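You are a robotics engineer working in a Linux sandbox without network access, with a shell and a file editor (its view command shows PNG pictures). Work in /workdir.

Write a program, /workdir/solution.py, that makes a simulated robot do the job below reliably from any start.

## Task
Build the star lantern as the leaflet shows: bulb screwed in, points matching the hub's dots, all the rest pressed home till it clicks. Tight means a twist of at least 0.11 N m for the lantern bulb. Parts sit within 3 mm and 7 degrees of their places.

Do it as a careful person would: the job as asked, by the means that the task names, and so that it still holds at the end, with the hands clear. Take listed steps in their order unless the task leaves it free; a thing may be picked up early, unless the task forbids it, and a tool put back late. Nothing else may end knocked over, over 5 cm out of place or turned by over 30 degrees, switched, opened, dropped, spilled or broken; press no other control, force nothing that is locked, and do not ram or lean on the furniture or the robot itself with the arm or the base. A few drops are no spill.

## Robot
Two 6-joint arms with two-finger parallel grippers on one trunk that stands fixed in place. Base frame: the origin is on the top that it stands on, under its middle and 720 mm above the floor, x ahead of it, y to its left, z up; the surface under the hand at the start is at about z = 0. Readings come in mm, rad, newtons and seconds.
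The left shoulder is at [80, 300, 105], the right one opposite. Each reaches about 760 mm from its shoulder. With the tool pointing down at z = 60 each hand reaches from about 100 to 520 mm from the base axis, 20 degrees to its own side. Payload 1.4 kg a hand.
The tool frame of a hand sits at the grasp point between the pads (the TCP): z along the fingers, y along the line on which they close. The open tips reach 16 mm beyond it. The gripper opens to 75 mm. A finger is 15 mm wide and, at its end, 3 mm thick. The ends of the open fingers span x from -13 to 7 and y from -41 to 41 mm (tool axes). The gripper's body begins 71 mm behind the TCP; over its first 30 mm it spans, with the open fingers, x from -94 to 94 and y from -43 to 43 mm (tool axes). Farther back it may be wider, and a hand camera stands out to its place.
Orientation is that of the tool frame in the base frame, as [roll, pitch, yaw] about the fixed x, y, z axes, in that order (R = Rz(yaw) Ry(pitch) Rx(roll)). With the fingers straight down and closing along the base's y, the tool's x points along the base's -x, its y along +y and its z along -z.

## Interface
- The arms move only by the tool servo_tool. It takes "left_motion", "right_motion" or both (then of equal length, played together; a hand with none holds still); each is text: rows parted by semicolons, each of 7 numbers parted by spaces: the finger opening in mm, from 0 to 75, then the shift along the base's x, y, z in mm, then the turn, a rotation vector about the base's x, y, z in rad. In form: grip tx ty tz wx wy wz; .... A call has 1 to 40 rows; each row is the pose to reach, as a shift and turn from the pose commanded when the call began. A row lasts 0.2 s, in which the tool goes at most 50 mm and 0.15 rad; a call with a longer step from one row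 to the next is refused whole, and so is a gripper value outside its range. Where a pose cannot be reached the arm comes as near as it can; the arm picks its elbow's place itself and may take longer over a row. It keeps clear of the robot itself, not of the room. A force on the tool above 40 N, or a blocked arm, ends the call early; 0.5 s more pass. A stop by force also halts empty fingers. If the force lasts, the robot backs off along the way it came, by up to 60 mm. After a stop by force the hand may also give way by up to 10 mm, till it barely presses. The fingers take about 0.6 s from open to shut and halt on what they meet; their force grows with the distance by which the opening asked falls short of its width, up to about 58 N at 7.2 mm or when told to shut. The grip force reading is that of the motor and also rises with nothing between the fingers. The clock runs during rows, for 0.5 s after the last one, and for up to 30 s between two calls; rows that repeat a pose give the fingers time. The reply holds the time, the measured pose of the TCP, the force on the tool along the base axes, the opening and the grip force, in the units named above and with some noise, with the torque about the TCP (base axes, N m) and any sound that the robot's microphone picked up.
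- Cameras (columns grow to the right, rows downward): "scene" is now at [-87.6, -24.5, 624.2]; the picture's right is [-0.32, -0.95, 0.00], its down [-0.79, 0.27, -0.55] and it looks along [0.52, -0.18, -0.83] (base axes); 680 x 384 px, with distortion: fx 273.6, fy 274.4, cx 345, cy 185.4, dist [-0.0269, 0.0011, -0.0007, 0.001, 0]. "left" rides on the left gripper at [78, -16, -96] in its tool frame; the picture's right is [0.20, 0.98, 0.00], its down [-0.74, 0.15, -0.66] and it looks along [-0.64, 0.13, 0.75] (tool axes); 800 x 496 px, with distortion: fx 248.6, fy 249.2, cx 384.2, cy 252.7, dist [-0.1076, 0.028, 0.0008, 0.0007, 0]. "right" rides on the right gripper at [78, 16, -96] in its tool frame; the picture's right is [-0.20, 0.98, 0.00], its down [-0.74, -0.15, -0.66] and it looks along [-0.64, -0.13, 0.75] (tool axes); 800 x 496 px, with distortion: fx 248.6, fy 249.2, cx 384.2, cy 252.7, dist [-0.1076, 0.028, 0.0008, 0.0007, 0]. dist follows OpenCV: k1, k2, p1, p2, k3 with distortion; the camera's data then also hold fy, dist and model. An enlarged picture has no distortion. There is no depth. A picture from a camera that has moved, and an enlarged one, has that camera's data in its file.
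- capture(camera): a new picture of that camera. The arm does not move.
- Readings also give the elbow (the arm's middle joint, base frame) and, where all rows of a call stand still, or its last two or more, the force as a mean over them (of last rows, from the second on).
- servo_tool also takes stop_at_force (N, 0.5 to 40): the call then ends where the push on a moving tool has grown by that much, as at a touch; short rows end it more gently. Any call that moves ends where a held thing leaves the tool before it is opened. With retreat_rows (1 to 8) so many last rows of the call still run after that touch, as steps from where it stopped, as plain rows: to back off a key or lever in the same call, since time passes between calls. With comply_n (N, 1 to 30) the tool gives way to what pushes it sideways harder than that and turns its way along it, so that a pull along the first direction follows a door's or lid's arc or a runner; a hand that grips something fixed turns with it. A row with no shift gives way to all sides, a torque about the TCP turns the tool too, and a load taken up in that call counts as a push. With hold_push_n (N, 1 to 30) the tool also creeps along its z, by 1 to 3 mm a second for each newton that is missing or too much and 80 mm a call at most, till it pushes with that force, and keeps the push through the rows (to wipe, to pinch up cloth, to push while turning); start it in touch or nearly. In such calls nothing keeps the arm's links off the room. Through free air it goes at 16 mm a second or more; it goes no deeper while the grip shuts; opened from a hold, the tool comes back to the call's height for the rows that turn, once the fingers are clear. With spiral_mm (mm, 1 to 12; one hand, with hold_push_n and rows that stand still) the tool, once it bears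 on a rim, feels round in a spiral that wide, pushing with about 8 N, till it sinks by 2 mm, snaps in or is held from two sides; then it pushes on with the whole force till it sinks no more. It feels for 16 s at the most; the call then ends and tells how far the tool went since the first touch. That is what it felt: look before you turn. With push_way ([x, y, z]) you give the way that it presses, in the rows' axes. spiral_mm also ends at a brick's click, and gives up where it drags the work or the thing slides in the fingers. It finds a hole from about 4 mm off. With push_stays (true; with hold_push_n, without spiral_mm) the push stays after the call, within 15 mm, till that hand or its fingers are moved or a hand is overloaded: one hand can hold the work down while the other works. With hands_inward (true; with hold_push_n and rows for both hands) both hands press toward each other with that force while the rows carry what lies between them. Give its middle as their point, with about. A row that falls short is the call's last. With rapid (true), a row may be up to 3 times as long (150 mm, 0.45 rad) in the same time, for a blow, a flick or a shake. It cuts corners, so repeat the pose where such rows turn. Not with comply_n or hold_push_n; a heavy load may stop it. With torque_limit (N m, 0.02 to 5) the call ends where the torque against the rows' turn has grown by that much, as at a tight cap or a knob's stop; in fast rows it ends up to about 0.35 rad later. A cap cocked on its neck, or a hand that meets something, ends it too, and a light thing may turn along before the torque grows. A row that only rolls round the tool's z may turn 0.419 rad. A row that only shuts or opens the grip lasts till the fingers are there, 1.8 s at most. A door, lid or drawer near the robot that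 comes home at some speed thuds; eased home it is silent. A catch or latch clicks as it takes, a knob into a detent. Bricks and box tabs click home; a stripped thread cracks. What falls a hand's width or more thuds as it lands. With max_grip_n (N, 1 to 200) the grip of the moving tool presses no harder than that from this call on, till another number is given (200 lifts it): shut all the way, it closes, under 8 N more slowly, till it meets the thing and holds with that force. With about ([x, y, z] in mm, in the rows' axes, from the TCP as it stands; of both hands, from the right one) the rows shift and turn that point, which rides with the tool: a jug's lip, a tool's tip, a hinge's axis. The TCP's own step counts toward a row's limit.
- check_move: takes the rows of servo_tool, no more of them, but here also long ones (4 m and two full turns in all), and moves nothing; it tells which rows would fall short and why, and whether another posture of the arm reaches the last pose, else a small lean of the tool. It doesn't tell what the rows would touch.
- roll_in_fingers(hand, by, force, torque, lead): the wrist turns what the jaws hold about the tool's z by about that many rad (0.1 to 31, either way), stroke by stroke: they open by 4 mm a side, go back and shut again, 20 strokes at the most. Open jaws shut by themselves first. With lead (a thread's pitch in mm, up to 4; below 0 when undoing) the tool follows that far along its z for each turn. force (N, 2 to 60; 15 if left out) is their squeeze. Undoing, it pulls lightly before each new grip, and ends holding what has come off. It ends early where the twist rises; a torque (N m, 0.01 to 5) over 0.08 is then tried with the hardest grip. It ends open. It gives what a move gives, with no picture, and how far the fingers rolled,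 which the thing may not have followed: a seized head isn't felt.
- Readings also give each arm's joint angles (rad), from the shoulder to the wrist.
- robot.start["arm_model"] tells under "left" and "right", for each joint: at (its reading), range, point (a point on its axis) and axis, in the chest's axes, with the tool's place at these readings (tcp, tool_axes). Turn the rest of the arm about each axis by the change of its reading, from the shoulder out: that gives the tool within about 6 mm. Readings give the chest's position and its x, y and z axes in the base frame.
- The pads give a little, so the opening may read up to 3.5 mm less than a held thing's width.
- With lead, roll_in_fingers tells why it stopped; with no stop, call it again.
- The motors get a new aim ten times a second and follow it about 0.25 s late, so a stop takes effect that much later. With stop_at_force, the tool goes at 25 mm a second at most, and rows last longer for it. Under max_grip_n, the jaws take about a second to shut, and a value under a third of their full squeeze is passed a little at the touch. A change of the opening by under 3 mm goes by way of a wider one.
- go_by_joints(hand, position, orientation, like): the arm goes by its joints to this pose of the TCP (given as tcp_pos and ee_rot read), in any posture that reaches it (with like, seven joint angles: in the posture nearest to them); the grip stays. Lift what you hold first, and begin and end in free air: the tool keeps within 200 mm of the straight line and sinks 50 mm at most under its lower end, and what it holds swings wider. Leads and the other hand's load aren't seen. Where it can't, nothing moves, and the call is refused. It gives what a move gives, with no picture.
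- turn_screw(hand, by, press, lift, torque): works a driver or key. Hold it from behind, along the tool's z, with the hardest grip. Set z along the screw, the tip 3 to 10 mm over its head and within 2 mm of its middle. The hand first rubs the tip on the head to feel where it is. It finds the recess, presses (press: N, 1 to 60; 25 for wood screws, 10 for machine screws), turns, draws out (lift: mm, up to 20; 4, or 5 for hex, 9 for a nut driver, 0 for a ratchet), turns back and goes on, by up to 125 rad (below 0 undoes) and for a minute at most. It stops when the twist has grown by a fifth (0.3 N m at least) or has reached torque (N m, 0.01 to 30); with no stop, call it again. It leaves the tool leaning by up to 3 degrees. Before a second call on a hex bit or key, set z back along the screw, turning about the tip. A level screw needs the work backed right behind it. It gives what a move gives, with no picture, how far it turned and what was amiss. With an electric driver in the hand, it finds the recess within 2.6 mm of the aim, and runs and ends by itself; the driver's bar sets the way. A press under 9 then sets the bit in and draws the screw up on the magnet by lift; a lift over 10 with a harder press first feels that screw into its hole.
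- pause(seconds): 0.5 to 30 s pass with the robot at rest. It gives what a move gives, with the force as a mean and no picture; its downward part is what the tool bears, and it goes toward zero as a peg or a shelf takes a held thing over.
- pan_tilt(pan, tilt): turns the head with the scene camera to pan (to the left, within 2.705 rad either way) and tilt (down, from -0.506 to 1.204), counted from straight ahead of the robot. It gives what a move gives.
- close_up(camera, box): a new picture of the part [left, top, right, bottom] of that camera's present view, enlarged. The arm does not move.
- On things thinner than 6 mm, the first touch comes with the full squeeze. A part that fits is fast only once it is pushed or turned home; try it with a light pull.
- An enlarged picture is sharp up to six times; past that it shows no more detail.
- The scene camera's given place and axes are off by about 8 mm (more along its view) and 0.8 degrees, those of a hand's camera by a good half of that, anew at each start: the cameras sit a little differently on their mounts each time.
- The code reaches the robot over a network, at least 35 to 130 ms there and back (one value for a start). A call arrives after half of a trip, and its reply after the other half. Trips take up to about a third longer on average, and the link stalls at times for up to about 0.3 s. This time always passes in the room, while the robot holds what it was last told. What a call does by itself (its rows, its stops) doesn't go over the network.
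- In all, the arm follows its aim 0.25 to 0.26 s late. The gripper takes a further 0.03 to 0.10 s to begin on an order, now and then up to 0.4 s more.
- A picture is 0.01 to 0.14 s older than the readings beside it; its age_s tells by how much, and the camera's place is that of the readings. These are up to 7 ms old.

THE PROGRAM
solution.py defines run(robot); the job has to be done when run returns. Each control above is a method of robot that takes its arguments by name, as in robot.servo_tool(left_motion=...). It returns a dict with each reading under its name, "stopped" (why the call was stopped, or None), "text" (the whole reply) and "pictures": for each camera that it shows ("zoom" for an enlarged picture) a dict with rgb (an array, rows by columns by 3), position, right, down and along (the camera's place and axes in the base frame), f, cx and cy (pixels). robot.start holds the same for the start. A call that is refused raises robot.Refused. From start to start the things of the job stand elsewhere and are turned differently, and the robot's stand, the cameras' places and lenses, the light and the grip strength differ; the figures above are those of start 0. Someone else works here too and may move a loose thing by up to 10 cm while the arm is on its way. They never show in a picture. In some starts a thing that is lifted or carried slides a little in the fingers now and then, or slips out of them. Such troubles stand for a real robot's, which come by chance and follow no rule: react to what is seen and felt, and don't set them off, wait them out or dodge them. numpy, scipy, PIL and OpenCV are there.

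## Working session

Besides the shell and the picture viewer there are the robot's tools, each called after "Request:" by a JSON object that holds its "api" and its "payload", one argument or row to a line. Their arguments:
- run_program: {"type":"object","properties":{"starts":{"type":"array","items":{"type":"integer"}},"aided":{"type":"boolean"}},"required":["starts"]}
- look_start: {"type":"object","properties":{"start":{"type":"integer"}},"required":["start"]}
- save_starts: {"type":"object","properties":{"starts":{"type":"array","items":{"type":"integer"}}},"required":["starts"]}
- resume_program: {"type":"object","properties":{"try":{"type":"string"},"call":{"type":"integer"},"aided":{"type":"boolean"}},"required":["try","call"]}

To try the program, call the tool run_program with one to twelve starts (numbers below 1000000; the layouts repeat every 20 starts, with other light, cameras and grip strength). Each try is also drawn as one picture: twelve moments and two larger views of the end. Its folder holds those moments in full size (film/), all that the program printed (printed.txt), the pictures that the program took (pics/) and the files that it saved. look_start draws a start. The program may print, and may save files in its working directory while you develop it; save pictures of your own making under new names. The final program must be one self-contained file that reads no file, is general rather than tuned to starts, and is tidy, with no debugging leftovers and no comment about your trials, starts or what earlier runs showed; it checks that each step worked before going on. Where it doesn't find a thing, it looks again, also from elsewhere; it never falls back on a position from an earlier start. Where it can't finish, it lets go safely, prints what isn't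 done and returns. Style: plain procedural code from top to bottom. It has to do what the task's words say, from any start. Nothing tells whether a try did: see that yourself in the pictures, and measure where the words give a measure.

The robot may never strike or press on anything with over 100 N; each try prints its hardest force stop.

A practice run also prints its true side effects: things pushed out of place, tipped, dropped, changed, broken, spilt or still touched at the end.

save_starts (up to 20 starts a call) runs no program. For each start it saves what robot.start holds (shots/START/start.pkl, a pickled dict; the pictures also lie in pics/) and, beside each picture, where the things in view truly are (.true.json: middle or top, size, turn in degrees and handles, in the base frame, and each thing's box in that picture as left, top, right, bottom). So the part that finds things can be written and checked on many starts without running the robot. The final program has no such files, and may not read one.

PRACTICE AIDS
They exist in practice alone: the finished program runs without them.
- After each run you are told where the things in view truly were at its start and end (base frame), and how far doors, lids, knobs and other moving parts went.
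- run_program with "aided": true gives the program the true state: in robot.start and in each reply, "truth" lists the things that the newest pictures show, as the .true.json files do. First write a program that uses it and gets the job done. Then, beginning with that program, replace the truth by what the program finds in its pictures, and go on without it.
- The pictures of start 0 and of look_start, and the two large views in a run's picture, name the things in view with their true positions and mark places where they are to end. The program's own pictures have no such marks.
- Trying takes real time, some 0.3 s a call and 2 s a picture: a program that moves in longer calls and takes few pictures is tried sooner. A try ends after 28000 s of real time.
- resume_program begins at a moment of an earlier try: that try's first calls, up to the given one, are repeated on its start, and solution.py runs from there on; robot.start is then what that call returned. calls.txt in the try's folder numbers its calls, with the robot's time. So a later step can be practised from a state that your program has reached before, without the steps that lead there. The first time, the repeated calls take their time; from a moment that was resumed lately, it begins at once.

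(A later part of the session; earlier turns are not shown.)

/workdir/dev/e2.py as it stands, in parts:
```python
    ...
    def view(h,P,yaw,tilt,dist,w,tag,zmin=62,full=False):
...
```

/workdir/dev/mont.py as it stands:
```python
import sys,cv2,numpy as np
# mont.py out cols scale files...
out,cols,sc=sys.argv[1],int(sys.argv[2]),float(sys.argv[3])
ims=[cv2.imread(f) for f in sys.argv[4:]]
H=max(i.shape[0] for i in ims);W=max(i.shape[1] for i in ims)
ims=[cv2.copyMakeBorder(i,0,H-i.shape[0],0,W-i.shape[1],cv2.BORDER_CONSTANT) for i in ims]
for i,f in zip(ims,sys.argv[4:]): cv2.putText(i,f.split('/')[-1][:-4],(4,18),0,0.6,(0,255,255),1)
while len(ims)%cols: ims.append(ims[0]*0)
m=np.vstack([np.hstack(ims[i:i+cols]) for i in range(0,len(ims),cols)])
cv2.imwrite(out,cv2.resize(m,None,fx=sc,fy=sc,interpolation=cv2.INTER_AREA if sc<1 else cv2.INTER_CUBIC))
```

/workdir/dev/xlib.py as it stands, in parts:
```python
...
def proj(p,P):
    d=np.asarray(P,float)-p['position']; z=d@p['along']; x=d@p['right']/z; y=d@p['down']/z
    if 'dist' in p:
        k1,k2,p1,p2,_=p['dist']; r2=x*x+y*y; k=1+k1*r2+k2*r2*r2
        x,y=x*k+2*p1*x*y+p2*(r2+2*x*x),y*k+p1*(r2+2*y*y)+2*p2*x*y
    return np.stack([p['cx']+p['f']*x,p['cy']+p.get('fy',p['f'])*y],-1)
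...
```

View /workdir/pics/a.png

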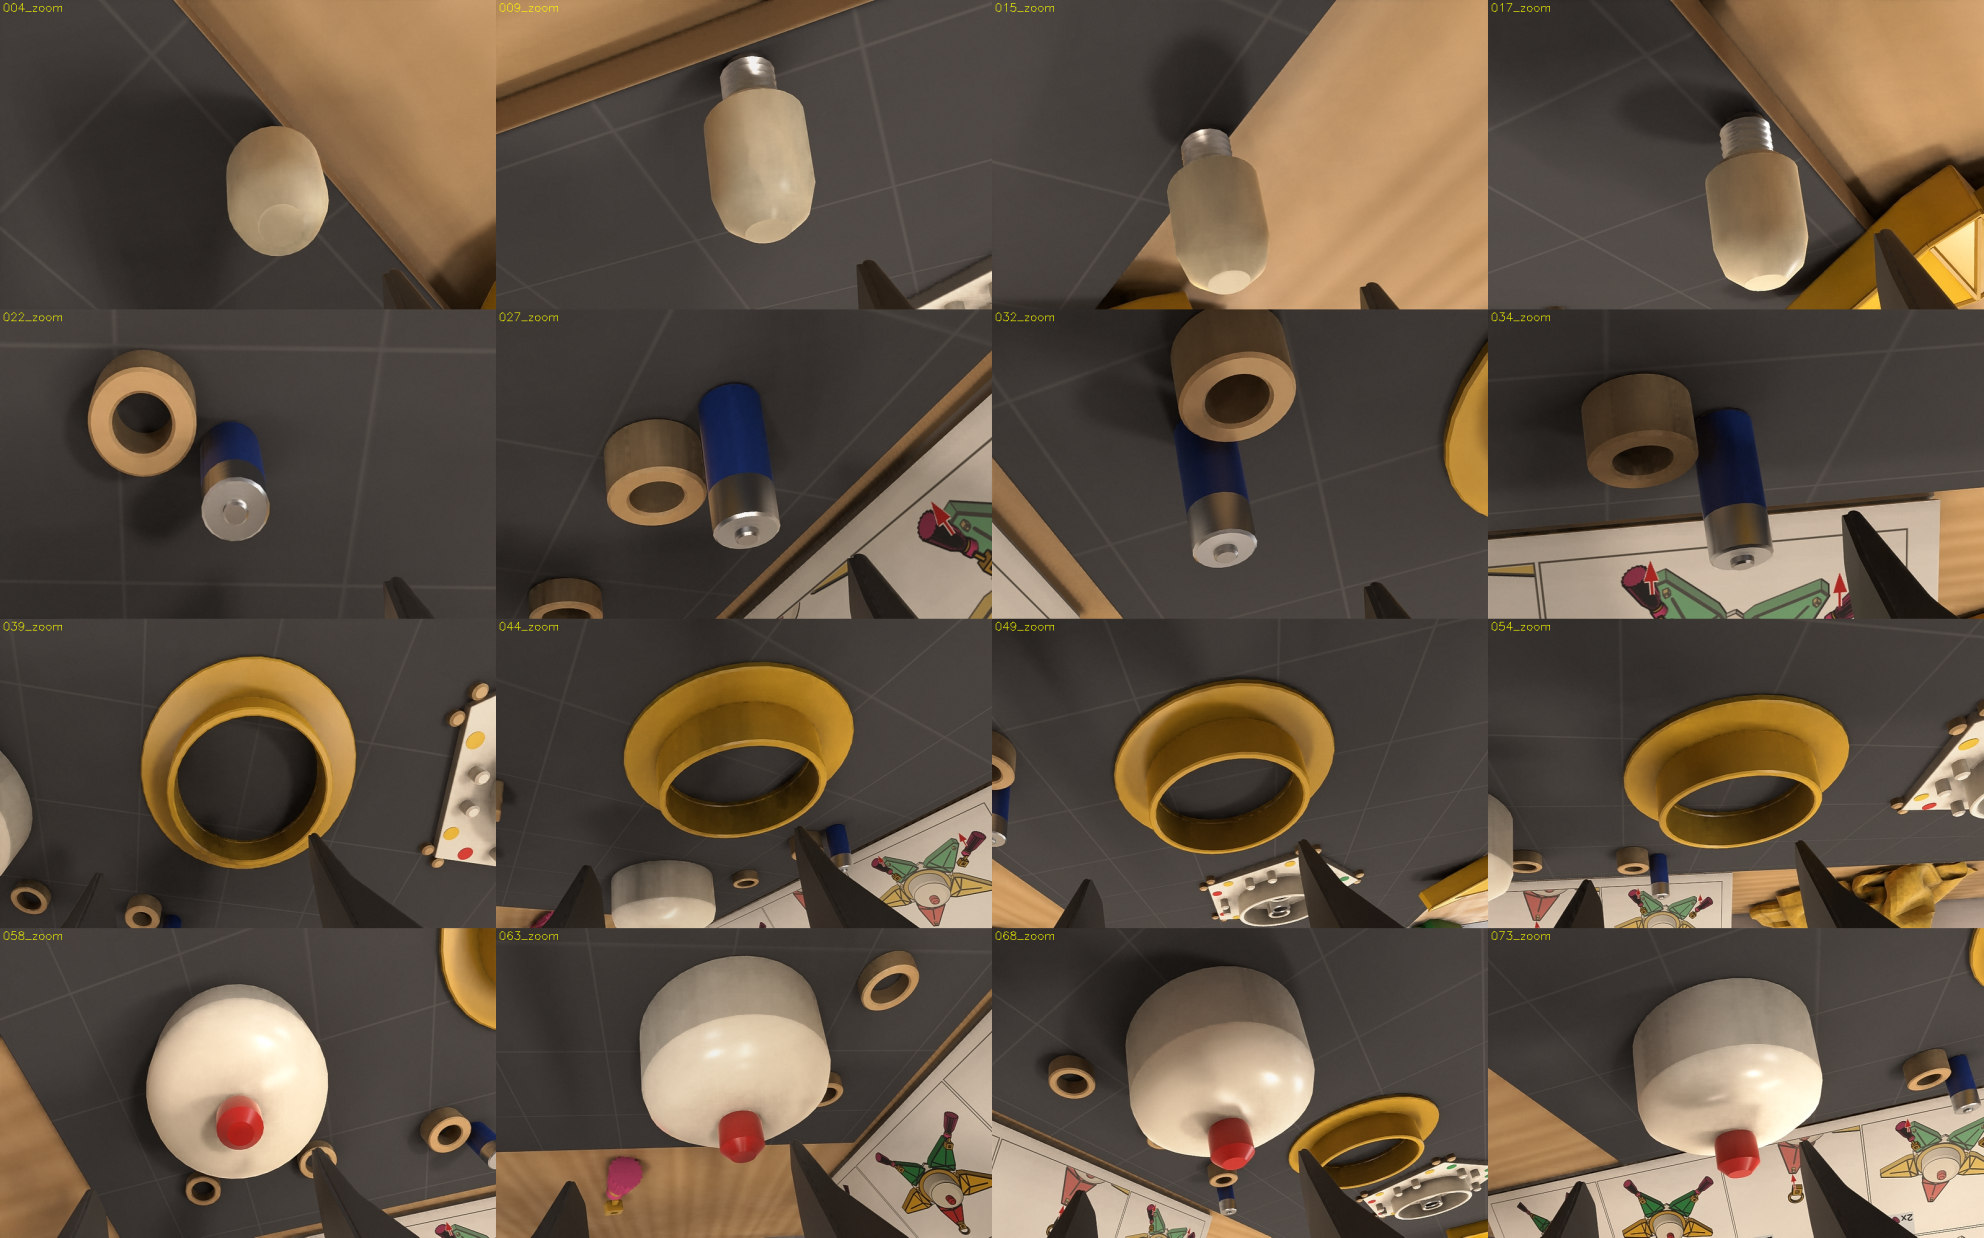

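View /workdir/pics/b.png

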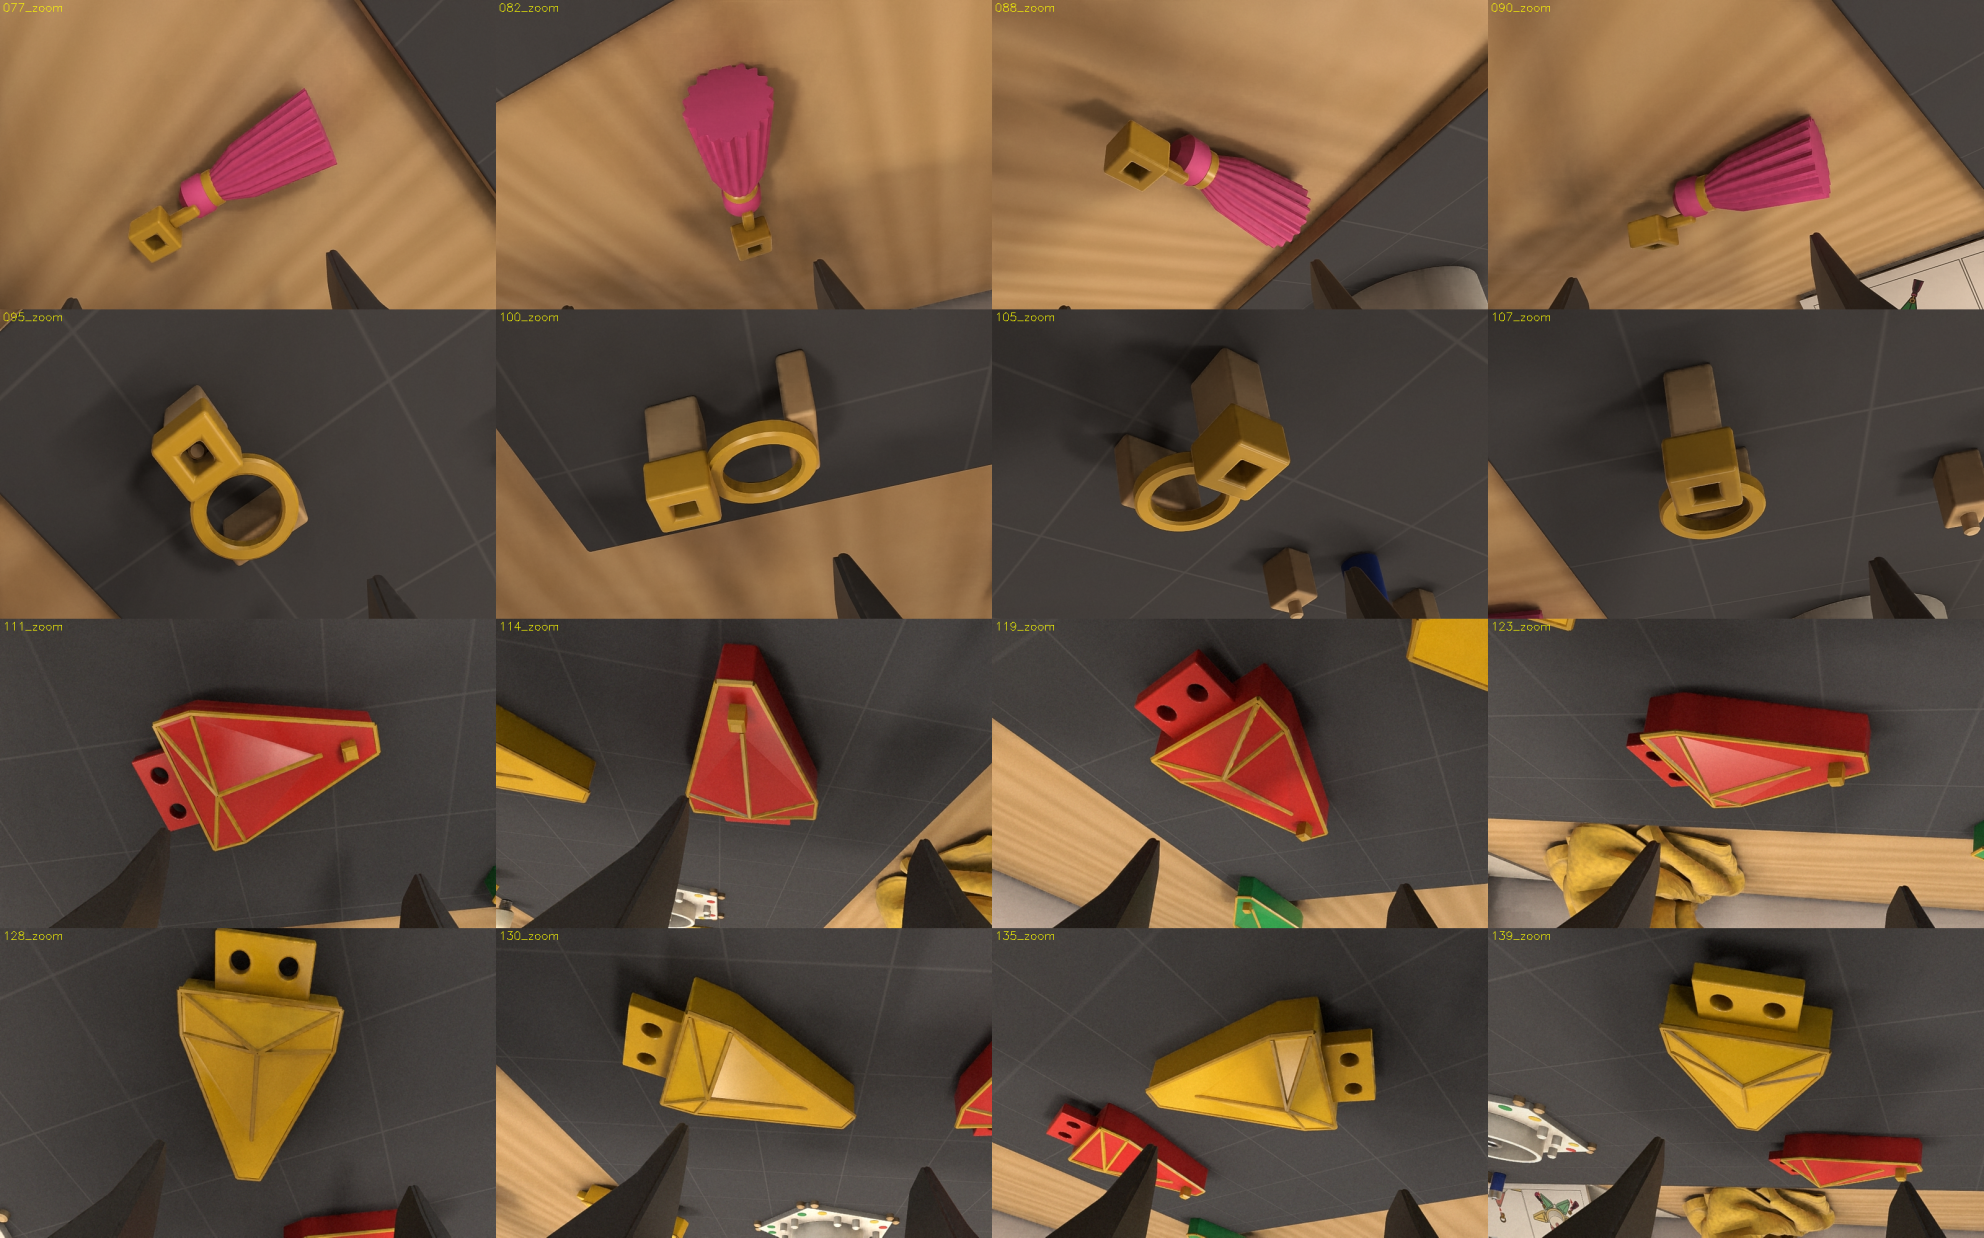

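```bash
cd /workdir
cat > dev/a_geo.py <<'E'
import math

import cv2
import numpy as np
from scipy.spatial.transform import Rotation

cv2.setNumThreads(1)


# ---------------------------------------------------------------- frames (4 x 4, mm and rad)

def frame(place=(0, 0, 0), turn=(0, 0, 0)):
    T = np.eye(4)
    T[:3, :3] = Rotation.from_rotvec(np.array(turn, float)).as_matrix()
    T[:3, 3] = place
    return T


def shift(x=0.0, y=0.0, z=0.0):
    T = np.eye(4)
    T[:3, 3] = x, y, z
    return T


def spin(axis, degrees):
    i, j = {"x": (1, 2), "y": (2, 0), "z": (0, 1)}[axis]
    c, s = math.cos(math.radians(degrees)), math.sin(math.radians(degrees))
    T = np.eye(4)
    T[i, i], T[i, j], T[j, i], T[j, j] = c, -s, s, c
    return T


def inv(T):
    U = np.eye(4)
    U[:3, :3] = T[:3, :3].T
    U[:3, 3] = -T[:3, :3].T @ T[:3, 3]
    return U


def apply(T, points):
    return np.asarray(points, float) @ T[:3, :3].T + T[:3, 3]


def turn_of(T):
    return Rotation.from_matrix(T[:3, :3]).as_rotvec()


def norm(v):
    return float(np.linalg.norm(v))


def unit(v):
    return v / (np.linalg.norm(v, axis=-1, keepdims=True) + 1e-12)


def angle(a, b):
    return math.degrees(math.acos(np.clip(unit(np.asarray(a, float)) @ unit(np.asarray(b, float)), -1, 1)))


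def yaw_of(T):
    return math.degrees(math.atan2(T[1, 0], T[0, 0]))


def wrap(degrees, period=360.0):
    return (degrees + period / 2) % period - period / 2


def turn_between(a, b):
    """The smallest turn, as a rotation vector, that takes direction a to direction b."""
    return unit(np.cross(a, b)) * math.radians(angle(a, b))


def turned(T, turn, about):
    return frame(about, turn) @ shift(*-np.asarray(about, float)) @ T


# ---------------------------------------------------------------- meshes

ANY, WHITE, GOLD, RED, GREEN, PINK, BLUE, DARK, METAL, WOOD = range(10)


def loft(rings, colours, sharp=None):
    """Quads between rings of equal length. The rings run anticlockwise about the way in which the outer skin goes."""
    rings = np.array(rings, float)
    m, n = rings.shape[:2]
    index = np.arange(m * n).reshape(m, n)
    ahead = np.roll(index, -1, 1)
    quads = np.stack([index[:-1], ahead[:-1], ahead[1:], index[1:]], -1).reshape(-1, 4)
    face = np.arange((m - 1) * n).reshape(m - 1, n)
    across = np.stack([index[1:-1], ahead[1:-1], face[1:], face[:-1]], -1).reshape(-1, 4)
    along = np.stack([index[1:], index[:-1], face, np.roll(face, 1, 1)], -1).reshape(-1, 4)
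    creases = np.isin(np.repeat(np.arange(1, m - 1), n), range(m) if sharp is None else sharp)
    return dict(points=rings.reshape(-1, 3), quads=quads, colour=np.repeat(np.broadcast_to(colours, m - 1), n),
                edges=np.vstack([across, along]), crease=np.r_[creases, np.full(len(along), n <= 6)])


def lathe(profile, colours, sharp=None, n=24, at=np.eye(4)):
    a = np.arange(n) * 2 * np.pi / n
    return loft([apply(at, np.c_[r * np.cos(a), r * np.sin(a), np.full(n, z)]) for r, z in profile], colours, sharp)


def level(outline, z):
    return np.c_[outline, np.full(len(outline), z)]


def prism(outline, low, high, colour, sharp=None):
    middle = np.broadcast_to(np.mean(outline, 0), np.shape(outline))
    return loft([level(middle, low), level(outline, low), level(outline, high), level(middle, high)], colour, sharp)


def oblong(x0, x1, half):
    return np.array([[x0, -half], [x1, -half], [x1, half], [x0, half]], float)


def disc(x, y, z, r, colour, around):
    return lathe([(r + 0.3, z + 0.02), (r, z + 0.03), (0, z + 0.04)], [around, colour], n=12, at=shift(x, y))


def wire(a, b, r, colour):
    a, b = np.array(a, float), np.array(b, float)
    at = frame(a, turn_between([0, 0, 1], b - a))
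    return lathe([(r, 0), (r, norm(b - a))], colour, n=8, at=at)


def moved(mesh, T):
    return dict(mesh, points=apply(T, mesh["points"]))


def join(*pieces):
    points, quads, edges, p, q = [], [], [], 0, 0
    for piece in pieces:
        points.append(piece["points"])
        quads.append(piece["quads"] + p)
        edges.append(piece["edges"] + [p, p, q, q])
        p, q = p + len(piece["points"]), q + len(piece["quads"])
    return dict(points=np.vstack(points), quads=np.vstack(quads), edges=np.vstack(edges),
                colour=np.concatenate([piece["colour"] for piece in pieces]),
                crease=np.concatenate([piece["crease"] for piece in pieces]))


E
cat > dev/c_vis.py <<'E'
# ---------------------------------------------------------------- pictures

def ramp(v, zero, one):
    return np.clip((v - np.float32(zero)) / np.float32(one - zero), 0, 1)


def colour_maps(rgb):
    """How well each pixel fits each colour of the kit, from 0 to 1."""
    hue, sat, val = cv2.split(cv2.cvtColor(cv2.GaussianBlur(rgb, (0, 0), 0.8), cv2.COLOR_RGB2HSV))
    hue = np.where(hue > 290, hue - 360, hue)
    lit = ramp(val, 10, 25)

    def band(a, b, c, d, pale, full):
        return ramp(hue, a, b) * ramp(hue, d, c) * ramp(sat, pale, full) * lit

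    maps = np.ones((10,) + hue.shape, np.float32)
    maps[WHITE] = ramp(sat, 0.46, 0.36) * ramp(val, 70, 110)
    maps[GOLD] = band(26, 34, 56, 66, 0.58, 0.72)
    maps[RED] = band(-14, -8, 12, 22, 0.45, 0.62)
    maps[GREEN] = band(70, 95, 170, 190, 0.2, 0.4)
    maps[PINK] = band(-50, -38, -14, -8, 0.35, 0.5)
    maps[BLUE] = band(195, 210, 250, 270, 0.25, 0.45)
    maps[DARK] = ramp(val, 110, 60)
    maps[METAL] = ramp(sat, 0.7, 0.45)
    maps[WOOD] = band(12, 22, 38, 46, 0.25, 0.38) * ramp(sat, 0.74, 0.62)
    return maps


def make_view(picture):
    pose = np.eye(4)
    pose[:3] = np.c_[picture["right"], picture["down"], picture["along"], picture["position"]]
    pose = frame(pose[:3, 3], turn_of(pose))
    rgb = picture["rgb"].astype(np.float32)
    log = np.log(cv2.GaussianBlur(rgb, (0, 0), 0.9) + 14)
    grey = log.mean(2, keepdims=True)
    return dict(pose=pose, f=picture["f"], centre=np.array([picture["cx"], picture["cy"]]), rgb=picture["rgb"],
                size=np.array(rgb.shape[1::-1]), tone=2 * log - 1.3 * grey, maps=colour_maps(rgb))


def pixels(view, points):
    """Pixels of points that are given in the camera's frame."""
    return view["centre"] + view["f"] * points[..., :2] / np.maximum(points[..., 2:], 5)


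def facing(points, quads):
    corners = points[quads]
    normals = unit(np.cross(corners[:, 2] - corners[:, 0], corners[:, 3] - corners[:, 1]))
    return normals, np.einsum("ij,ij->i", normals, corners.mean(1)) < -1e-6


def hidden(spots, points, quads, margin):
    """Which spots lie behind one of the quads (all in the camera's frame)."""
    quads = quads[facing(points, quads)[1] & (points[quads, 2].min(1) > 5)]
    if not len(quads) or not len(spots):
        return np.zeros(len(spots), bool)
    flat, aim = points[:, :2] / np.maximum(points[:, 2:], 5), spots[:, :2] / spots[:, 2:]
    low, high = flat[quads].min(1), flat[quads].max(1)
    i, j = np.nonzero((aim[:, None, 0] >= low[:, 0]) & (aim[:, None, 0] <= high[:, 0]) &
                      (aim[:, None, 1] >= low[:, 1]) & (aim[:, None, 1] <= high[:, 1]))
    covered = np.zeros(len(spots), bool)
    for corners in ([0, 1, 2], [0, 2, 3]):
        tri = quads[j][:, corners]
        d = flat[tri] - aim[i, None]
        e = np.roll(d, -1, 1)
        w = np.roll(d[..., 0] * e[..., 1] - d[..., 1] * e[..., 0], -1, 1)
        total = w.sum(1)
        inside = (w <= 0).all(1) & (total < -1e-12)
        depth = total[inside] / (w[inside] / points[tri[inside], 2]).sum(1)
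        covered[i[inside][depth < spots[i[inside], 2] - margin]] = True
    return covered


def outline(view, mesh, T, covers=(), count=420):
    """Spots on the visible edges of a mesh at T (camera frame), with their normals in the picture and the colours
    to be expected on either side."""
    points = apply(T, mesh["points"])
    normals, front = facing(points, mesh["quads"])
    a, b, left, right = mesh["edges"].T
    colour = mesh["colour"]
    bent = np.einsum("ij,ij->i", normals[left], normals[right]) < 0.87
    rim = front[left] != front[right]
    sight = -unit(points[a])
    open_ = np.minimum(np.einsum("ij,ij->i", normals[left], sight), np.einsum("ij,ij->i", normals[right], sight)) > 0.1
    crease = open_ & mesh["crease"] & (bent | (colour[left] != colour[right]))
    real = np.abs(normals).sum(1) > 0.5
    used = np.flatnonzero((rim | crease) & real[left] & real[right] & (np.minimum(points[a, 2], points[b, 2]) > 10))
    span = pixels(view, points[b[used]]) - pixels(view, points[a[used]])
    ends = np.cumsum(np.linalg.norm(span, axis=1))
    marks = np.arange(1.0, ends[-1], max(3.0, ends[-1] / (1.5 * count))) if len(used) else np.zeros(0)
    k = np.searchsorted(ends, marks)
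    edge, part = used[k], 1 - (ends[k] - marks) / np.linalg.norm(span[k], axis=1)
    spots = points[a[edge]] * (1 - part[:, None]) + points[b[edge]] * part[:, None]
    normal = unit(span[k]) @ [[0, -1], [1, 0]]
    inner, outer = np.where(front[left[edge]], colour[left[edge]], ANY), np.where(front[right[edge]], colour[right[edge]], ANY)
    flip = ~front[left[edge]]
    inner, outer, normal[flip] = np.where(flip, outer, inner), np.where(flip, ANY, outer), -normal[flip]
    place = pixels(view, spots)
    keep = ((place > 3) & (place < view["size"] - 4)).all(1)
    aside = np.c_[normal, np.zeros(len(spots))] * spots[:, 2:] / view["f"]
    keep[keep] = ~hidden((spots - aside * rim[edge, None])[keep], points, mesh["quads"], 0.6)
    for other, U in covers:
        for side in (-4, 4):
            keep[keep] = ~hidden((spots + side * aside)[keep], apply(U, other["points"]), other["quads"], 0.0)
    return dict(spots=apply(inv(T), spots[keep]), normal=normal[keep], inner=inner[keep], outer=outer[keep],
                edge=edge[keep], part=part[keep], share=keep.mean() if len(keep) else 0.0)


def read_at(image, places):
    places = places.astype(np.float32)
    return cv2.remap(image, places[..., 0], places[..., 1], cv2.INTER_LINEAR, borderMode=cv2.BORDER_REPLICATE)


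def edge_candidates(view, line, T, reach):
    """Along each spot's normal: where the picture has edges, and how well their colours fit."""
    place, normal = pixels(view, apply(T, line["spots"])), line["normal"]
    steps = np.arange(-reach - 3, reach + 4)
    path = place[:, None] + steps[None, :, None] * normal[:, None]
    side = (normal @ [[0, 1], [-1, 0]])[:, None] * 1.5
    tone = (read_at(view["tone"], path) + read_at(view["tone"], path + side) + read_at(view["tone"], path - side)) / 3
    slope = np.linalg.norm(tone[:, 2:] - tone[:, :-2], axis=2)
    before, here, after = slope[:, 1:-3], slope[:, 2:-2], slope[:, 3:-1]
    offset = steps[3:-3] + np.clip(0.5 * (before - after) / np.minimum(before - 2 * here + after, -1e-6), -0.5, 0.5)
    fit = np.ones(here.shape, np.float32)
    for colour in np.unique(np.r_[line["inner"], line["outer"]]):
        rows = (line["inner"] == colour) | (line["outer"] == colour)
        if colour != ANY:
            seen = read_at(view["maps"][colour], path[rows])
            inside, outside = np.maximum(seen[:, 6:], seen[:, 5:-1]), np.maximum(seen[:, :-6], seen[:, 1:-5])
            is_in, is_out = (line["inner"][rows] == colour)[:, None], (line["outer"][rows] == colour)[:, None]
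            fit[rows] *= np.where(is_in, 0.08 + 0.92 * inside, 1) * np.where(is_out, 0.08 + 0.92 * outside, 1)
            if colour not in (DARK, METAL):
                fit[rows] *= np.where(is_in & ~is_out, 1 - 0.5 * seen[:, :-6], 1)
    worth = np.where((here > before) & (here >= after), ramp(here, 0.012, 0.09) * (0.7 + 0.3 * ramp(here, 0.1, 0.4)), 0)
    return place, offset, worth * fit


def pick_edges(offset, worth, now, width):
    score = worth * np.exp(-0.5 * ((offset - now[:, None]) / width) ** 2)
    rows, best = np.arange(len(now)), score.argmax(1)
    return offset[rows, best] - now, score[rows, best]


def fit_pose(view, mesh, T, stiff=None, reaches=(14, 7, 4), covers=(), prior=None):
    """Moves T (camera frame) till the mesh's edges lie on the picture's. stiff is the information matrix that ties
    it to the prior, for a shift and turn in the prior's axes. Gives the pose, the share of edges found and the
    information matrix of the picture alone."""
    prior = T if prior is None else prior
    stiff = spread(30, 20) if stiff is None else stiff
    quality, known = 0.0, np.zeros((6, 6))
    for reach in reaches:
        line = outline(view, mesh, T, covers)
        if len(line["spots"]) < 12:
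            return T, 0.0, np.zeros((6, 6))
        place, offset, worth = edge_candidates(view, line, T, reach)
        for width in np.geomspace(0.7 * reach, max(1.0, 0.22 * reach), 5):
            points = apply(T, line["spots"])
            miss, weight = pick_edges(offset, worth, ((pixels(view, points) - place) * line["normal"]).sum(1), width)
            pull = np.c_[line["normal"], -(line["normal"] * points[:, :2]).sum(1) / points[:, 2]] * view["f"] / points[:, 2:]
            pull = pull @ T[:3, :3]
            J = np.c_[pull, np.cross(line["spots"], pull)]
            weight = weight * min(1.0, 60 / len(weight)) / max(1.0, 0.5 * width) ** 2
            known = J.T @ (J * weight[:, None])
            off = inv(prior) @ T
            step = np.linalg.solve(known + stiff, J.T @ (weight * miss) - stiff @ np.r_[off[:3, 3], turn_of(off)])
            T = T @ frame(step[:3], step[3:])
        now = ((pixels(view, apply(T, line["spots"])) - place) * line["normal"]).sum(1)
        quality = float(pick_edges(offset, worth, now, 1.6)[1].mean())
    return T, quality, known


def spread(mm, degrees):
    return np.diag(1 / np.r_[np.broadcast_to(mm, 3), np.radians(np.broadcast_to(degrees, 3))] ** 2)


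def paint(view, mesh, T, scale, canvas=None):
    """The mesh at T (camera frame) as a picture of colour numbers."""
    if canvas is None:
        canvas = np.zeros(np.round(view["size"][::-1] * scale).astype(int), np.uint8)
    points = apply(T, mesh["points"])
    shown = np.flatnonzero(facing(points, mesh["quads"])[1] & (points[mesh["quads"], 2].min(1) > 5))
    corners = np.round(((pixels(view, points) + 0.5) * scale - 0.5) * 8).astype(np.int32)[mesh["quads"]]
    for i in shown[np.argsort(-points[mesh["quads"][shown], 2].mean(1))]:
        cv2.fillConvexPoly(canvas, corners[i], int(mesh["colour"][i]), shift=3)
    return canvas


E
cat > dev/shapes.py <<'E'
from a_geo import *
def hub_m(p):
    a=np.radians(36+72*np.arange(5)); P=[prism(62*np.c_[np.cos(a),np.sin(a)],0,p['plate'],WHITE)]
    for k,c in enumerate((RED,GOLD,GREEN,GREEN,GOLD)):
        for s in(-1,1):
            P.append(moved(disc(p['dx'],s*p['dy'],p['plate']+p['dz'],p['dr'],c,WHITE),spin('z',72*k)))
            P.append(lathe([(p['pr'],p['plate']),(p['pr'],p['pz1']),(p['pr2'],p['pz']),(0,p['pz'])],WHITE,[2],12,spin('z',72*k)@shift(p['px'],s*p['py'])))
    P.append(lathe([(p['wo'],p['plate']),(p['wo'],p['wz1']),(p['wo2'],p['wz']),(p['wi'],p['wz']),(p['wi'],p['plate'])],WHITE,[2,3],32))
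    for s in(-1,1): P.append(lathe([(p['bo'],p['plate']),(p['bo'],p['bz']),(p['bi'],p['bz']),(p['bi'],p['plate'])],WHITE,None,20,shift(0,s*p['by'])))
    P.append(lathe([(p['so'],p['plate']),(p['so'],p['sz']),(p['si'],p['sz']),(p['si'],p['plate'])],METAL,None,20))
    return join(*P)
hub_p=dict(plate=5,dx=43,dy=23,dz=0.1,dr=3.5,pr=2.5,pz1=10,pr2=1.8,pz=11,px=42,py=8,wo=30,wz1=19,wo2=29.5,wz=20,wi=27,bo=8,bi=6,bz=16,by=17,so=7,si=5,sz=16)
def point_m(p,c=GREEN):
    o=np.array([[0,-p['w']],[p['x1'],-p['w']],[p['L'],-p['t']],[p['L'],p['t']],[p['x1'],p['w']],[0,p['w']]])
    P=[prism(o,0,p['h'],c),prism(oblong(-p['tl'],0,p['tw']),p['t0'],p['t1'],c)]
    ap=[p['ax'],0,p['az']]; e=[p['ex'],0,p['ez']]; i=p['in']; z=p['wz']
    ow=np.array([[i,-p['w']+i],[p['x1'],-p['w']+i],[p['L']-i,-p['t']+i],[p['L']-i,p['t']-i],[p['x1'],p['w']-i],[i,p['w']-i]])
    base=np.array([ow[0],ow[1],[p['ex'],0],ow[4],ow[5]])
    P.append(loft([level(base,p['h']),np.tile([p['ax'],0,p['az']-.5],(5,1))],c)); P[-1]['crease'][:]=False
    if c!=GOLD:
        for k in range(6): P.append(wire([*ow[k],z],[*ow[(k+1)%6],z],p['wr'],GOLD))
        for k in (0,1,4,5): P.append(wire([*ow[k],z],ap,p['wr'],GOLD))
        P.append(wire(ap,e,p['wr'],GOLD))
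        P.append(prism(oblong(p['gx']-p['gw'],p['gx']+p['gw'],p['gw']),p['h'],p['gz'],GOLD,[2]))
    for s in(-1,1): P.append(disc(-p['hx'],s*p['hy'],p['t1'],p['hr'],DARK,c))
    return join(*P)
point_p=dict(w=27,x1=14,L=74,t=6,h=16,tl=17,tw=16,t0=5,t1=11,ax=14,az=24.5,ex=52,ez=16.5,wz=16.2,wr=.7,gx=64,gw=2.5,gz=23,hx=9,hy=8,hr=3.2);point_p['in']=.4
def bulb_m(p): return lathe([(0,0),(p['r0'],0),(p['r1'],p['z1']),(p['r1'],p['z2']),(p['r3'],p['z2']),(9,p['z3']),(9,p['z4']),(p['r5'],p['z5']),(p['r6'],p['z6']),(0,p['z6'])],[METAL]*3+[WHITE]*6,[3,8])
bulb_p=dict(r0=4,r1=4.9,z1=1,z2=10,r3=6,z3=12,z4=26,r5=7,z5=31,r6=4,z6=34)
def bat_m(p): return lathe([(0,0),(p['r'],0),(p['r'],p['z1']),(p['r'],p['z2']),(p['rn'],p['z2']),(p['rn'],30),(0,30)],[BLUE,BLUE]+[METAL]*4,[2,3])
bat_p=dict(r=6,z1=20,z2=29,rn=2)
def ring_m(p): return lathe([(p['ri'],0),(49,0),(49,p['z1']),(p['ro'],p['z2']),(p['ro'],p['z3']),(p['ro2'],p['h']),(p['ri'],p['h']),(p['ri'],0)],GOLD,[2,5,6],40)
ring_p=dict(ri=30.5,z1=2,z2=2,ro=34,z3=19,ro2=33.5,h=20)
def dome_m(p): return join(lathe([(0,0),(39,0),(39,p['z1']),(p['r2'],p['z2']),(p['r3'],p['z3']),(p['r4'],p['z4']),(0,p['z5'])],WHITE,[],40),lathe([(p['k'],p['z5']-1),(p['k'],p['kz']),(p['k2'],p['h']),(0,p['h'])],RED,[]))
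dome_p=dict(z1=26,r2=36,z2=35,r3=28,z3=42,r4=16,z4=45,z5=46,k=8,kz=56,k2=4.5,h=60)
def eye(p):
    o=oblong(-p['a'],p['a2'],p['b']); i=oblong(-p['i'],p['i'],p['i'])
    return loft([level(i,0),level(o,0),level(o,p['h']),level(i,p['h']),level(i,0)],GOLD)
def loop_m(p): return join(eye(p),lathe([(p['ri'],p['z0']),(p['ro'],p['z0']),(p['ro'],p['z1']),(p['ri'],p['z1']),(p['ri'],p['z0'])],GOLD,None,28,shift(p['x'])))
loop_p=dict(a=7,a2=7,b=7,h=10,i=3,ri=8.5,ro=12,z0=3,z1=7,x=18)
def tassel_m(p):
    at=shift(0,0,p['z'])@spin('y',90)
    return join(eye(p),prism(oblong(p['a2'],p['sx'],p['sw']),p['s0'],p['s1'],GOLD,[]),lathe([(0,p['x0']),(p['r0'],p['x0']),(p['r1'],p['x1']),(p['r1'],p['x2']),(p['r2'],p['x2']),(p['r2'],p['x3']),(p['r3'],p['x3']),(p['r4'],p['x4']),(p['r5'],p['x5']),(0,p['x5'])],[PINK]*3+[GOLD]*3+[PINK]*3,[3,6,8],20,at))
tassel_p=dict(a=7,a2=7,b=7,h=10,i=3,z=-4,sx=18,sw=1.7,s0=2,s1=5,x0=14,r0=3,r1=7,x1=18,x2=24,r2=6.5,x3=27,r3=5.5,r4=9,x4=40,r5=12,x5=65)
E
sed -i '1i from a_geo import *' dev/c_vis.py
cat > dev/dbg.py <<'E'
from c_vis import *
def draw(view,items,scale=1,r=1):
    im=cv2.cvtColor(view['rgb'],cv2.COLOR_RGB2BGR).copy()
    if scale!=1: im=cv2.resize(im,None,fx=scale,fy=scale,interpolation=cv2.INTER_CUBIC if scale>1 else cv2.INTER_AREA)
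    for it in items:
        mesh,T=it[:2]
        L=outline(view,mesh,T,it[2] if len(it)>2 else (),count=500)
        for u in (pixels(view,apply(T,L['spots']))+.5)*scale-.5: cv2.circle(im,tuple(int(round(v*8)) for v in u),int(r*8*.8),(255,255,0),-1,cv2.LINE_AA,3)
    return im
def sheet(ims,cols,name,scale=1,labels=None):
    H=max(i.shape[0] for i in ims);W=max(i.shape[1] for i in ims)
    ims=[cv2.copyMakeBorder(i,0,H-i.shape[0],0,W-i.shape[1],cv2.BORDER_CONSTANT) for i in ims]
    if scale!=1: ims=[cv2.resize(i,None,fx=scale,fy=scale,interpolation=cv2.INTER_AREA) for i in ims]
    if labels:
        for i,l in zip(ims,labels): cv2.putText(i,l,(3,14),0,0.45,(0,0,0),3); cv2.putText(i,l,(3,14),0,0.45,(0,255,255),1)
    while len(ims)%cols: ims.append(ims[0]*0)
    cv2.imwrite('/workdir/pics/'+name,np.vstack([np.hstack(ims[i:i+cols]) for i in range(0,len(ims),cols)]))
def coarse(view,mesh,T,scale=.25,rng=150):
    lab=paint(view,mesh,T,scale); ys,xs=np.nonzero(lab)
    if not len(ys): return T,0
    P=int(rng*scale); sc=0
    for c in np.unique(lab):
        if c==0 or c in(DARK,METAL): continue
        m=cv2.resize(view['maps'][c],lab.shape[::-1],interpolation=cv2.INTER_AREA)
        t=(lab==c).astype(np.float32); ring=(cv2.dilate((lab>0).astype(np.uint8),np.ones((7,7)))>0)&(lab==0)
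        sc=sc+cv2.matchTemplate(cv2.copyMakeBorder(m,P,P,P,P,cv2.BORDER_CONSTANT),t-ring*np.float32(t.sum()/(lab>0).sum()),cv2.TM_CCORR)
    y,x=np.unravel_index(sc.argmax(),sc.shape); d=np.array([x-P,y-P])/scale
    c=apply(T,mesh['points']).mean(0); n=c+np.r_[d*c[2]/view['f'],0]
    return frame(turn=turn_between(c,n))@T,sc.max()/(lab>0).sum()
def shapefit(views,Ts,mk,p,fixed=(),reaches=(14,10,7,5,4,4),sig=2.0):
    keys=[k for k in p if k not in fixed]; p=dict(p); p0=dict(p); n=len(keys); Ts=list(Ts); T0=list(Ts)
    for reach in reaches:
        mesh=mk(p); dV=np.stack([(mk(dict(p,**{k:p[k]+.01}))['points']-mesh['points'])/.01 for k in keys],-1)
        data=[]
        for v,T in zip(views,Ts):
            L=outline(v,mesh,T,count=900); a,b=mesh['edges'][L['edge'],:2].T; t=L['part'][:,None,None]
            data.append((L,dV[a]*(1-t)+dV[b]*t,*edge_candidates(v,L,T,reach)))
        dp=np.zeros(n)
        for width in np.geomspace(.7*reach,max(1,.22*reach),5):
            N=n+6*len(views); A=np.zeros((N,N)); g=np.zeros(N); Q=[]
            for i,(v,(L,D,place,off,worth)) in enumerate(zip(views,data)):
                T=Ts[i]; S=L['spots']+D@dp; P=apply(T,S)
                miss,w=pick_edges(off,worth,((pixels(v,P)-place)*L['normal']).sum(1),width); Q.append(w.mean())
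                pull=(np.c_[L['normal'],-(L['normal']*P[:,:2]).sum(1)/P[:,2]]*v['f']/P[:,2:])@T[:3,:3]
                J=np.c_[np.einsum('ij,ijk->ik',pull,D),pull,np.cross(S,pull)]; idx=np.r_[np.arange(n),n+6*i+np.arange(6)]; w=w*.2
                A[np.ix_(idx,idx)]+=J.T@(J*w[:,None]); g[idx]+=J.T@(w*miss)
                o=inv(T0[i])@T; st=spread(15,4); A[np.ix_(idx[n:],idx[n:])]+=st; g[idx[n:]]-=st@np.r_[o[:3,3],turn_of(o)]
            A[:n,:n]+=np.eye(n)/sig**2; g[:n]-=(np.array([p[k]-p0[k] for k in keys])+dp)/sig**2
            s=np.linalg.solve(A,g); dp+=s[:n]
            Ts=[T@frame(s[n+6*i:n+6*i+3],s[n+6*i+3:n+6*i+6]) for i,T in enumerate(Ts)]
        for k,d in zip(keys,dp): p[k]+=d
    sd=np.sqrt(np.diag(np.linalg.inv(A))[:n])
    print(' '.join('%s=%.2f(%.2f)'%(k,p[k],e) for k,e in zip(keys,sd)),'Q',np.round(Q,2))
    return p,Ts
E
cat > dev/fit_hub.py <<'E'
from dbg import *; from shapes import *; import pickle,time
L=[l for l in pickle.load(open('/workdir/runs/005_start0/log.pkl','rb')) if l[1].startswith('zoom')]
V=[make_view(l[2]) for l in L]; m=hub_m(hub_p); Ts=[]
for v in V:
    t=time.time();T,s=coarse(v,m,inv(v['pose'])@shift(383,-100,9)); T,q,_=fit_pose(v,m,T,spread(10,4),(24,14,7)); Ts.append(T); print(round(s,2),round(q,2),round(time.time()-t,2),end='; ')
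p,Ts=shapefit(V,Ts,hub_m,hub_p)
p,Ts=shapefit(V,Ts,hub_m,p,reaches=(6,4,4))
pickle.dump((p,Ts),open('/workdir/dev/hubfit.pkl','wb'))
sheet([draw(v,[(hub_m(p),T)]) for v,T in list(zip(V,Ts))[:4]],2,'a.png')
for v,T in zip(V,Ts):
    W=v['pose']@T; print((W[:3,3]-[383,-100,9]).round(1),np.degrees(turn_of(W)).round(1))
E
cd dev; python3 fit_hub.py
```

```text
0.79 0.27 0.04; 0.78 0.23 0.03; 0.81 0.35 0.04; 0.78 0.24 0.03; 0.72 0.26 0.04; 0.77 0.43 0.04; 0.67 0.36 0.03; 0.78 0.42 0.04; 0.75 0.31 0.04; 0.8 0.42 0.04; 0.78 0.35 0.04; 0.82 0.45 0.04; plate=0.02(0.06) dx=45.09(0.03) dy=22.55(0.03) dz=0.40(0.06) dr=3.55(0.02) pr=2.06(0.04) pz1=7.86(0.10) pr2=3.08(0.04) pz=6.75(0.08) px=41.60(0.04) py=8.03(0.04) wo=29.07(0.06) wz1=14.64(0.14) wo2=29.03(0.03) wz=14.69(0.08) wi=29.04(0.05) bo=8.67(0.03) bi=6.31(0.04) bz=10.00(0.09) by=18.48(0.04) so=7.01(0.05) si=5.72(0.05) sz=13.39(0.09) Q [0.59 0.15 0.58 0.59 0.23 0.6  0.49 0.55 0.5  0.58 0.54 0.6 ]
plate=0.00(0.10) dx=45.09(0.03) dy=22.55(0.03) dz=0.39(0.07) dr=3.55(0.02) pr=2.07(0.04) pz1=7.82(0.10) pr2=3.10(0.04) pz=6.75(0.09) px=41.60(0.04) py=8.02(0.04) wo=29.03(0.09) wz1=14.78(0.35) wo2=29.04(0.03) wz=14.70(0.09) wi=29.03(0.05) bo=8.69(0.04) bi=6.31(0.04) bz=9.95(0.09) by=18.49(0.04) so=7.00(0.05) si=5.72(0.05) sz=13.35(0.09) Q [0.54 0.16 0.49 0.55 0.19 0.53 0.52 0.52 0.5  0.55 0.51 0.51]
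[ 3.7 13.4 16.2] [ 3.3 -3.1 -2.5]
[-5.2 17.4 -1.7] [ 9.5  8.2 -3.7]
[ 5.2  6.6 15.8] [ 2.6 -2.7 -2.9]
[-1.7 12.5 13.1] [ 3.1 -2.6 -2.5]
[-2.7 19.9  7.7] [12.5  1.7  1.2]
[-3.8 10.2 10.8] [ 3.4 -2.1 -2.8]
[-5.1  7.7 19.3] [ 4.3 -1.9 -1.9]
[-4.7  9.1 10.6] [ 3.3 -1.9 -2.5]
[-1.   1.7 16.1] [ 3.1 -1.8 -2.1]
[-2.5  8.7 11.7] [ 3.4 -1.7 -2.5]
[ 1.7  0.4 10.7] [ 2.1 -1.6 -2.6]
[-7.6 10.3  9.8] [ 4.  -1.6 -2.5]
```

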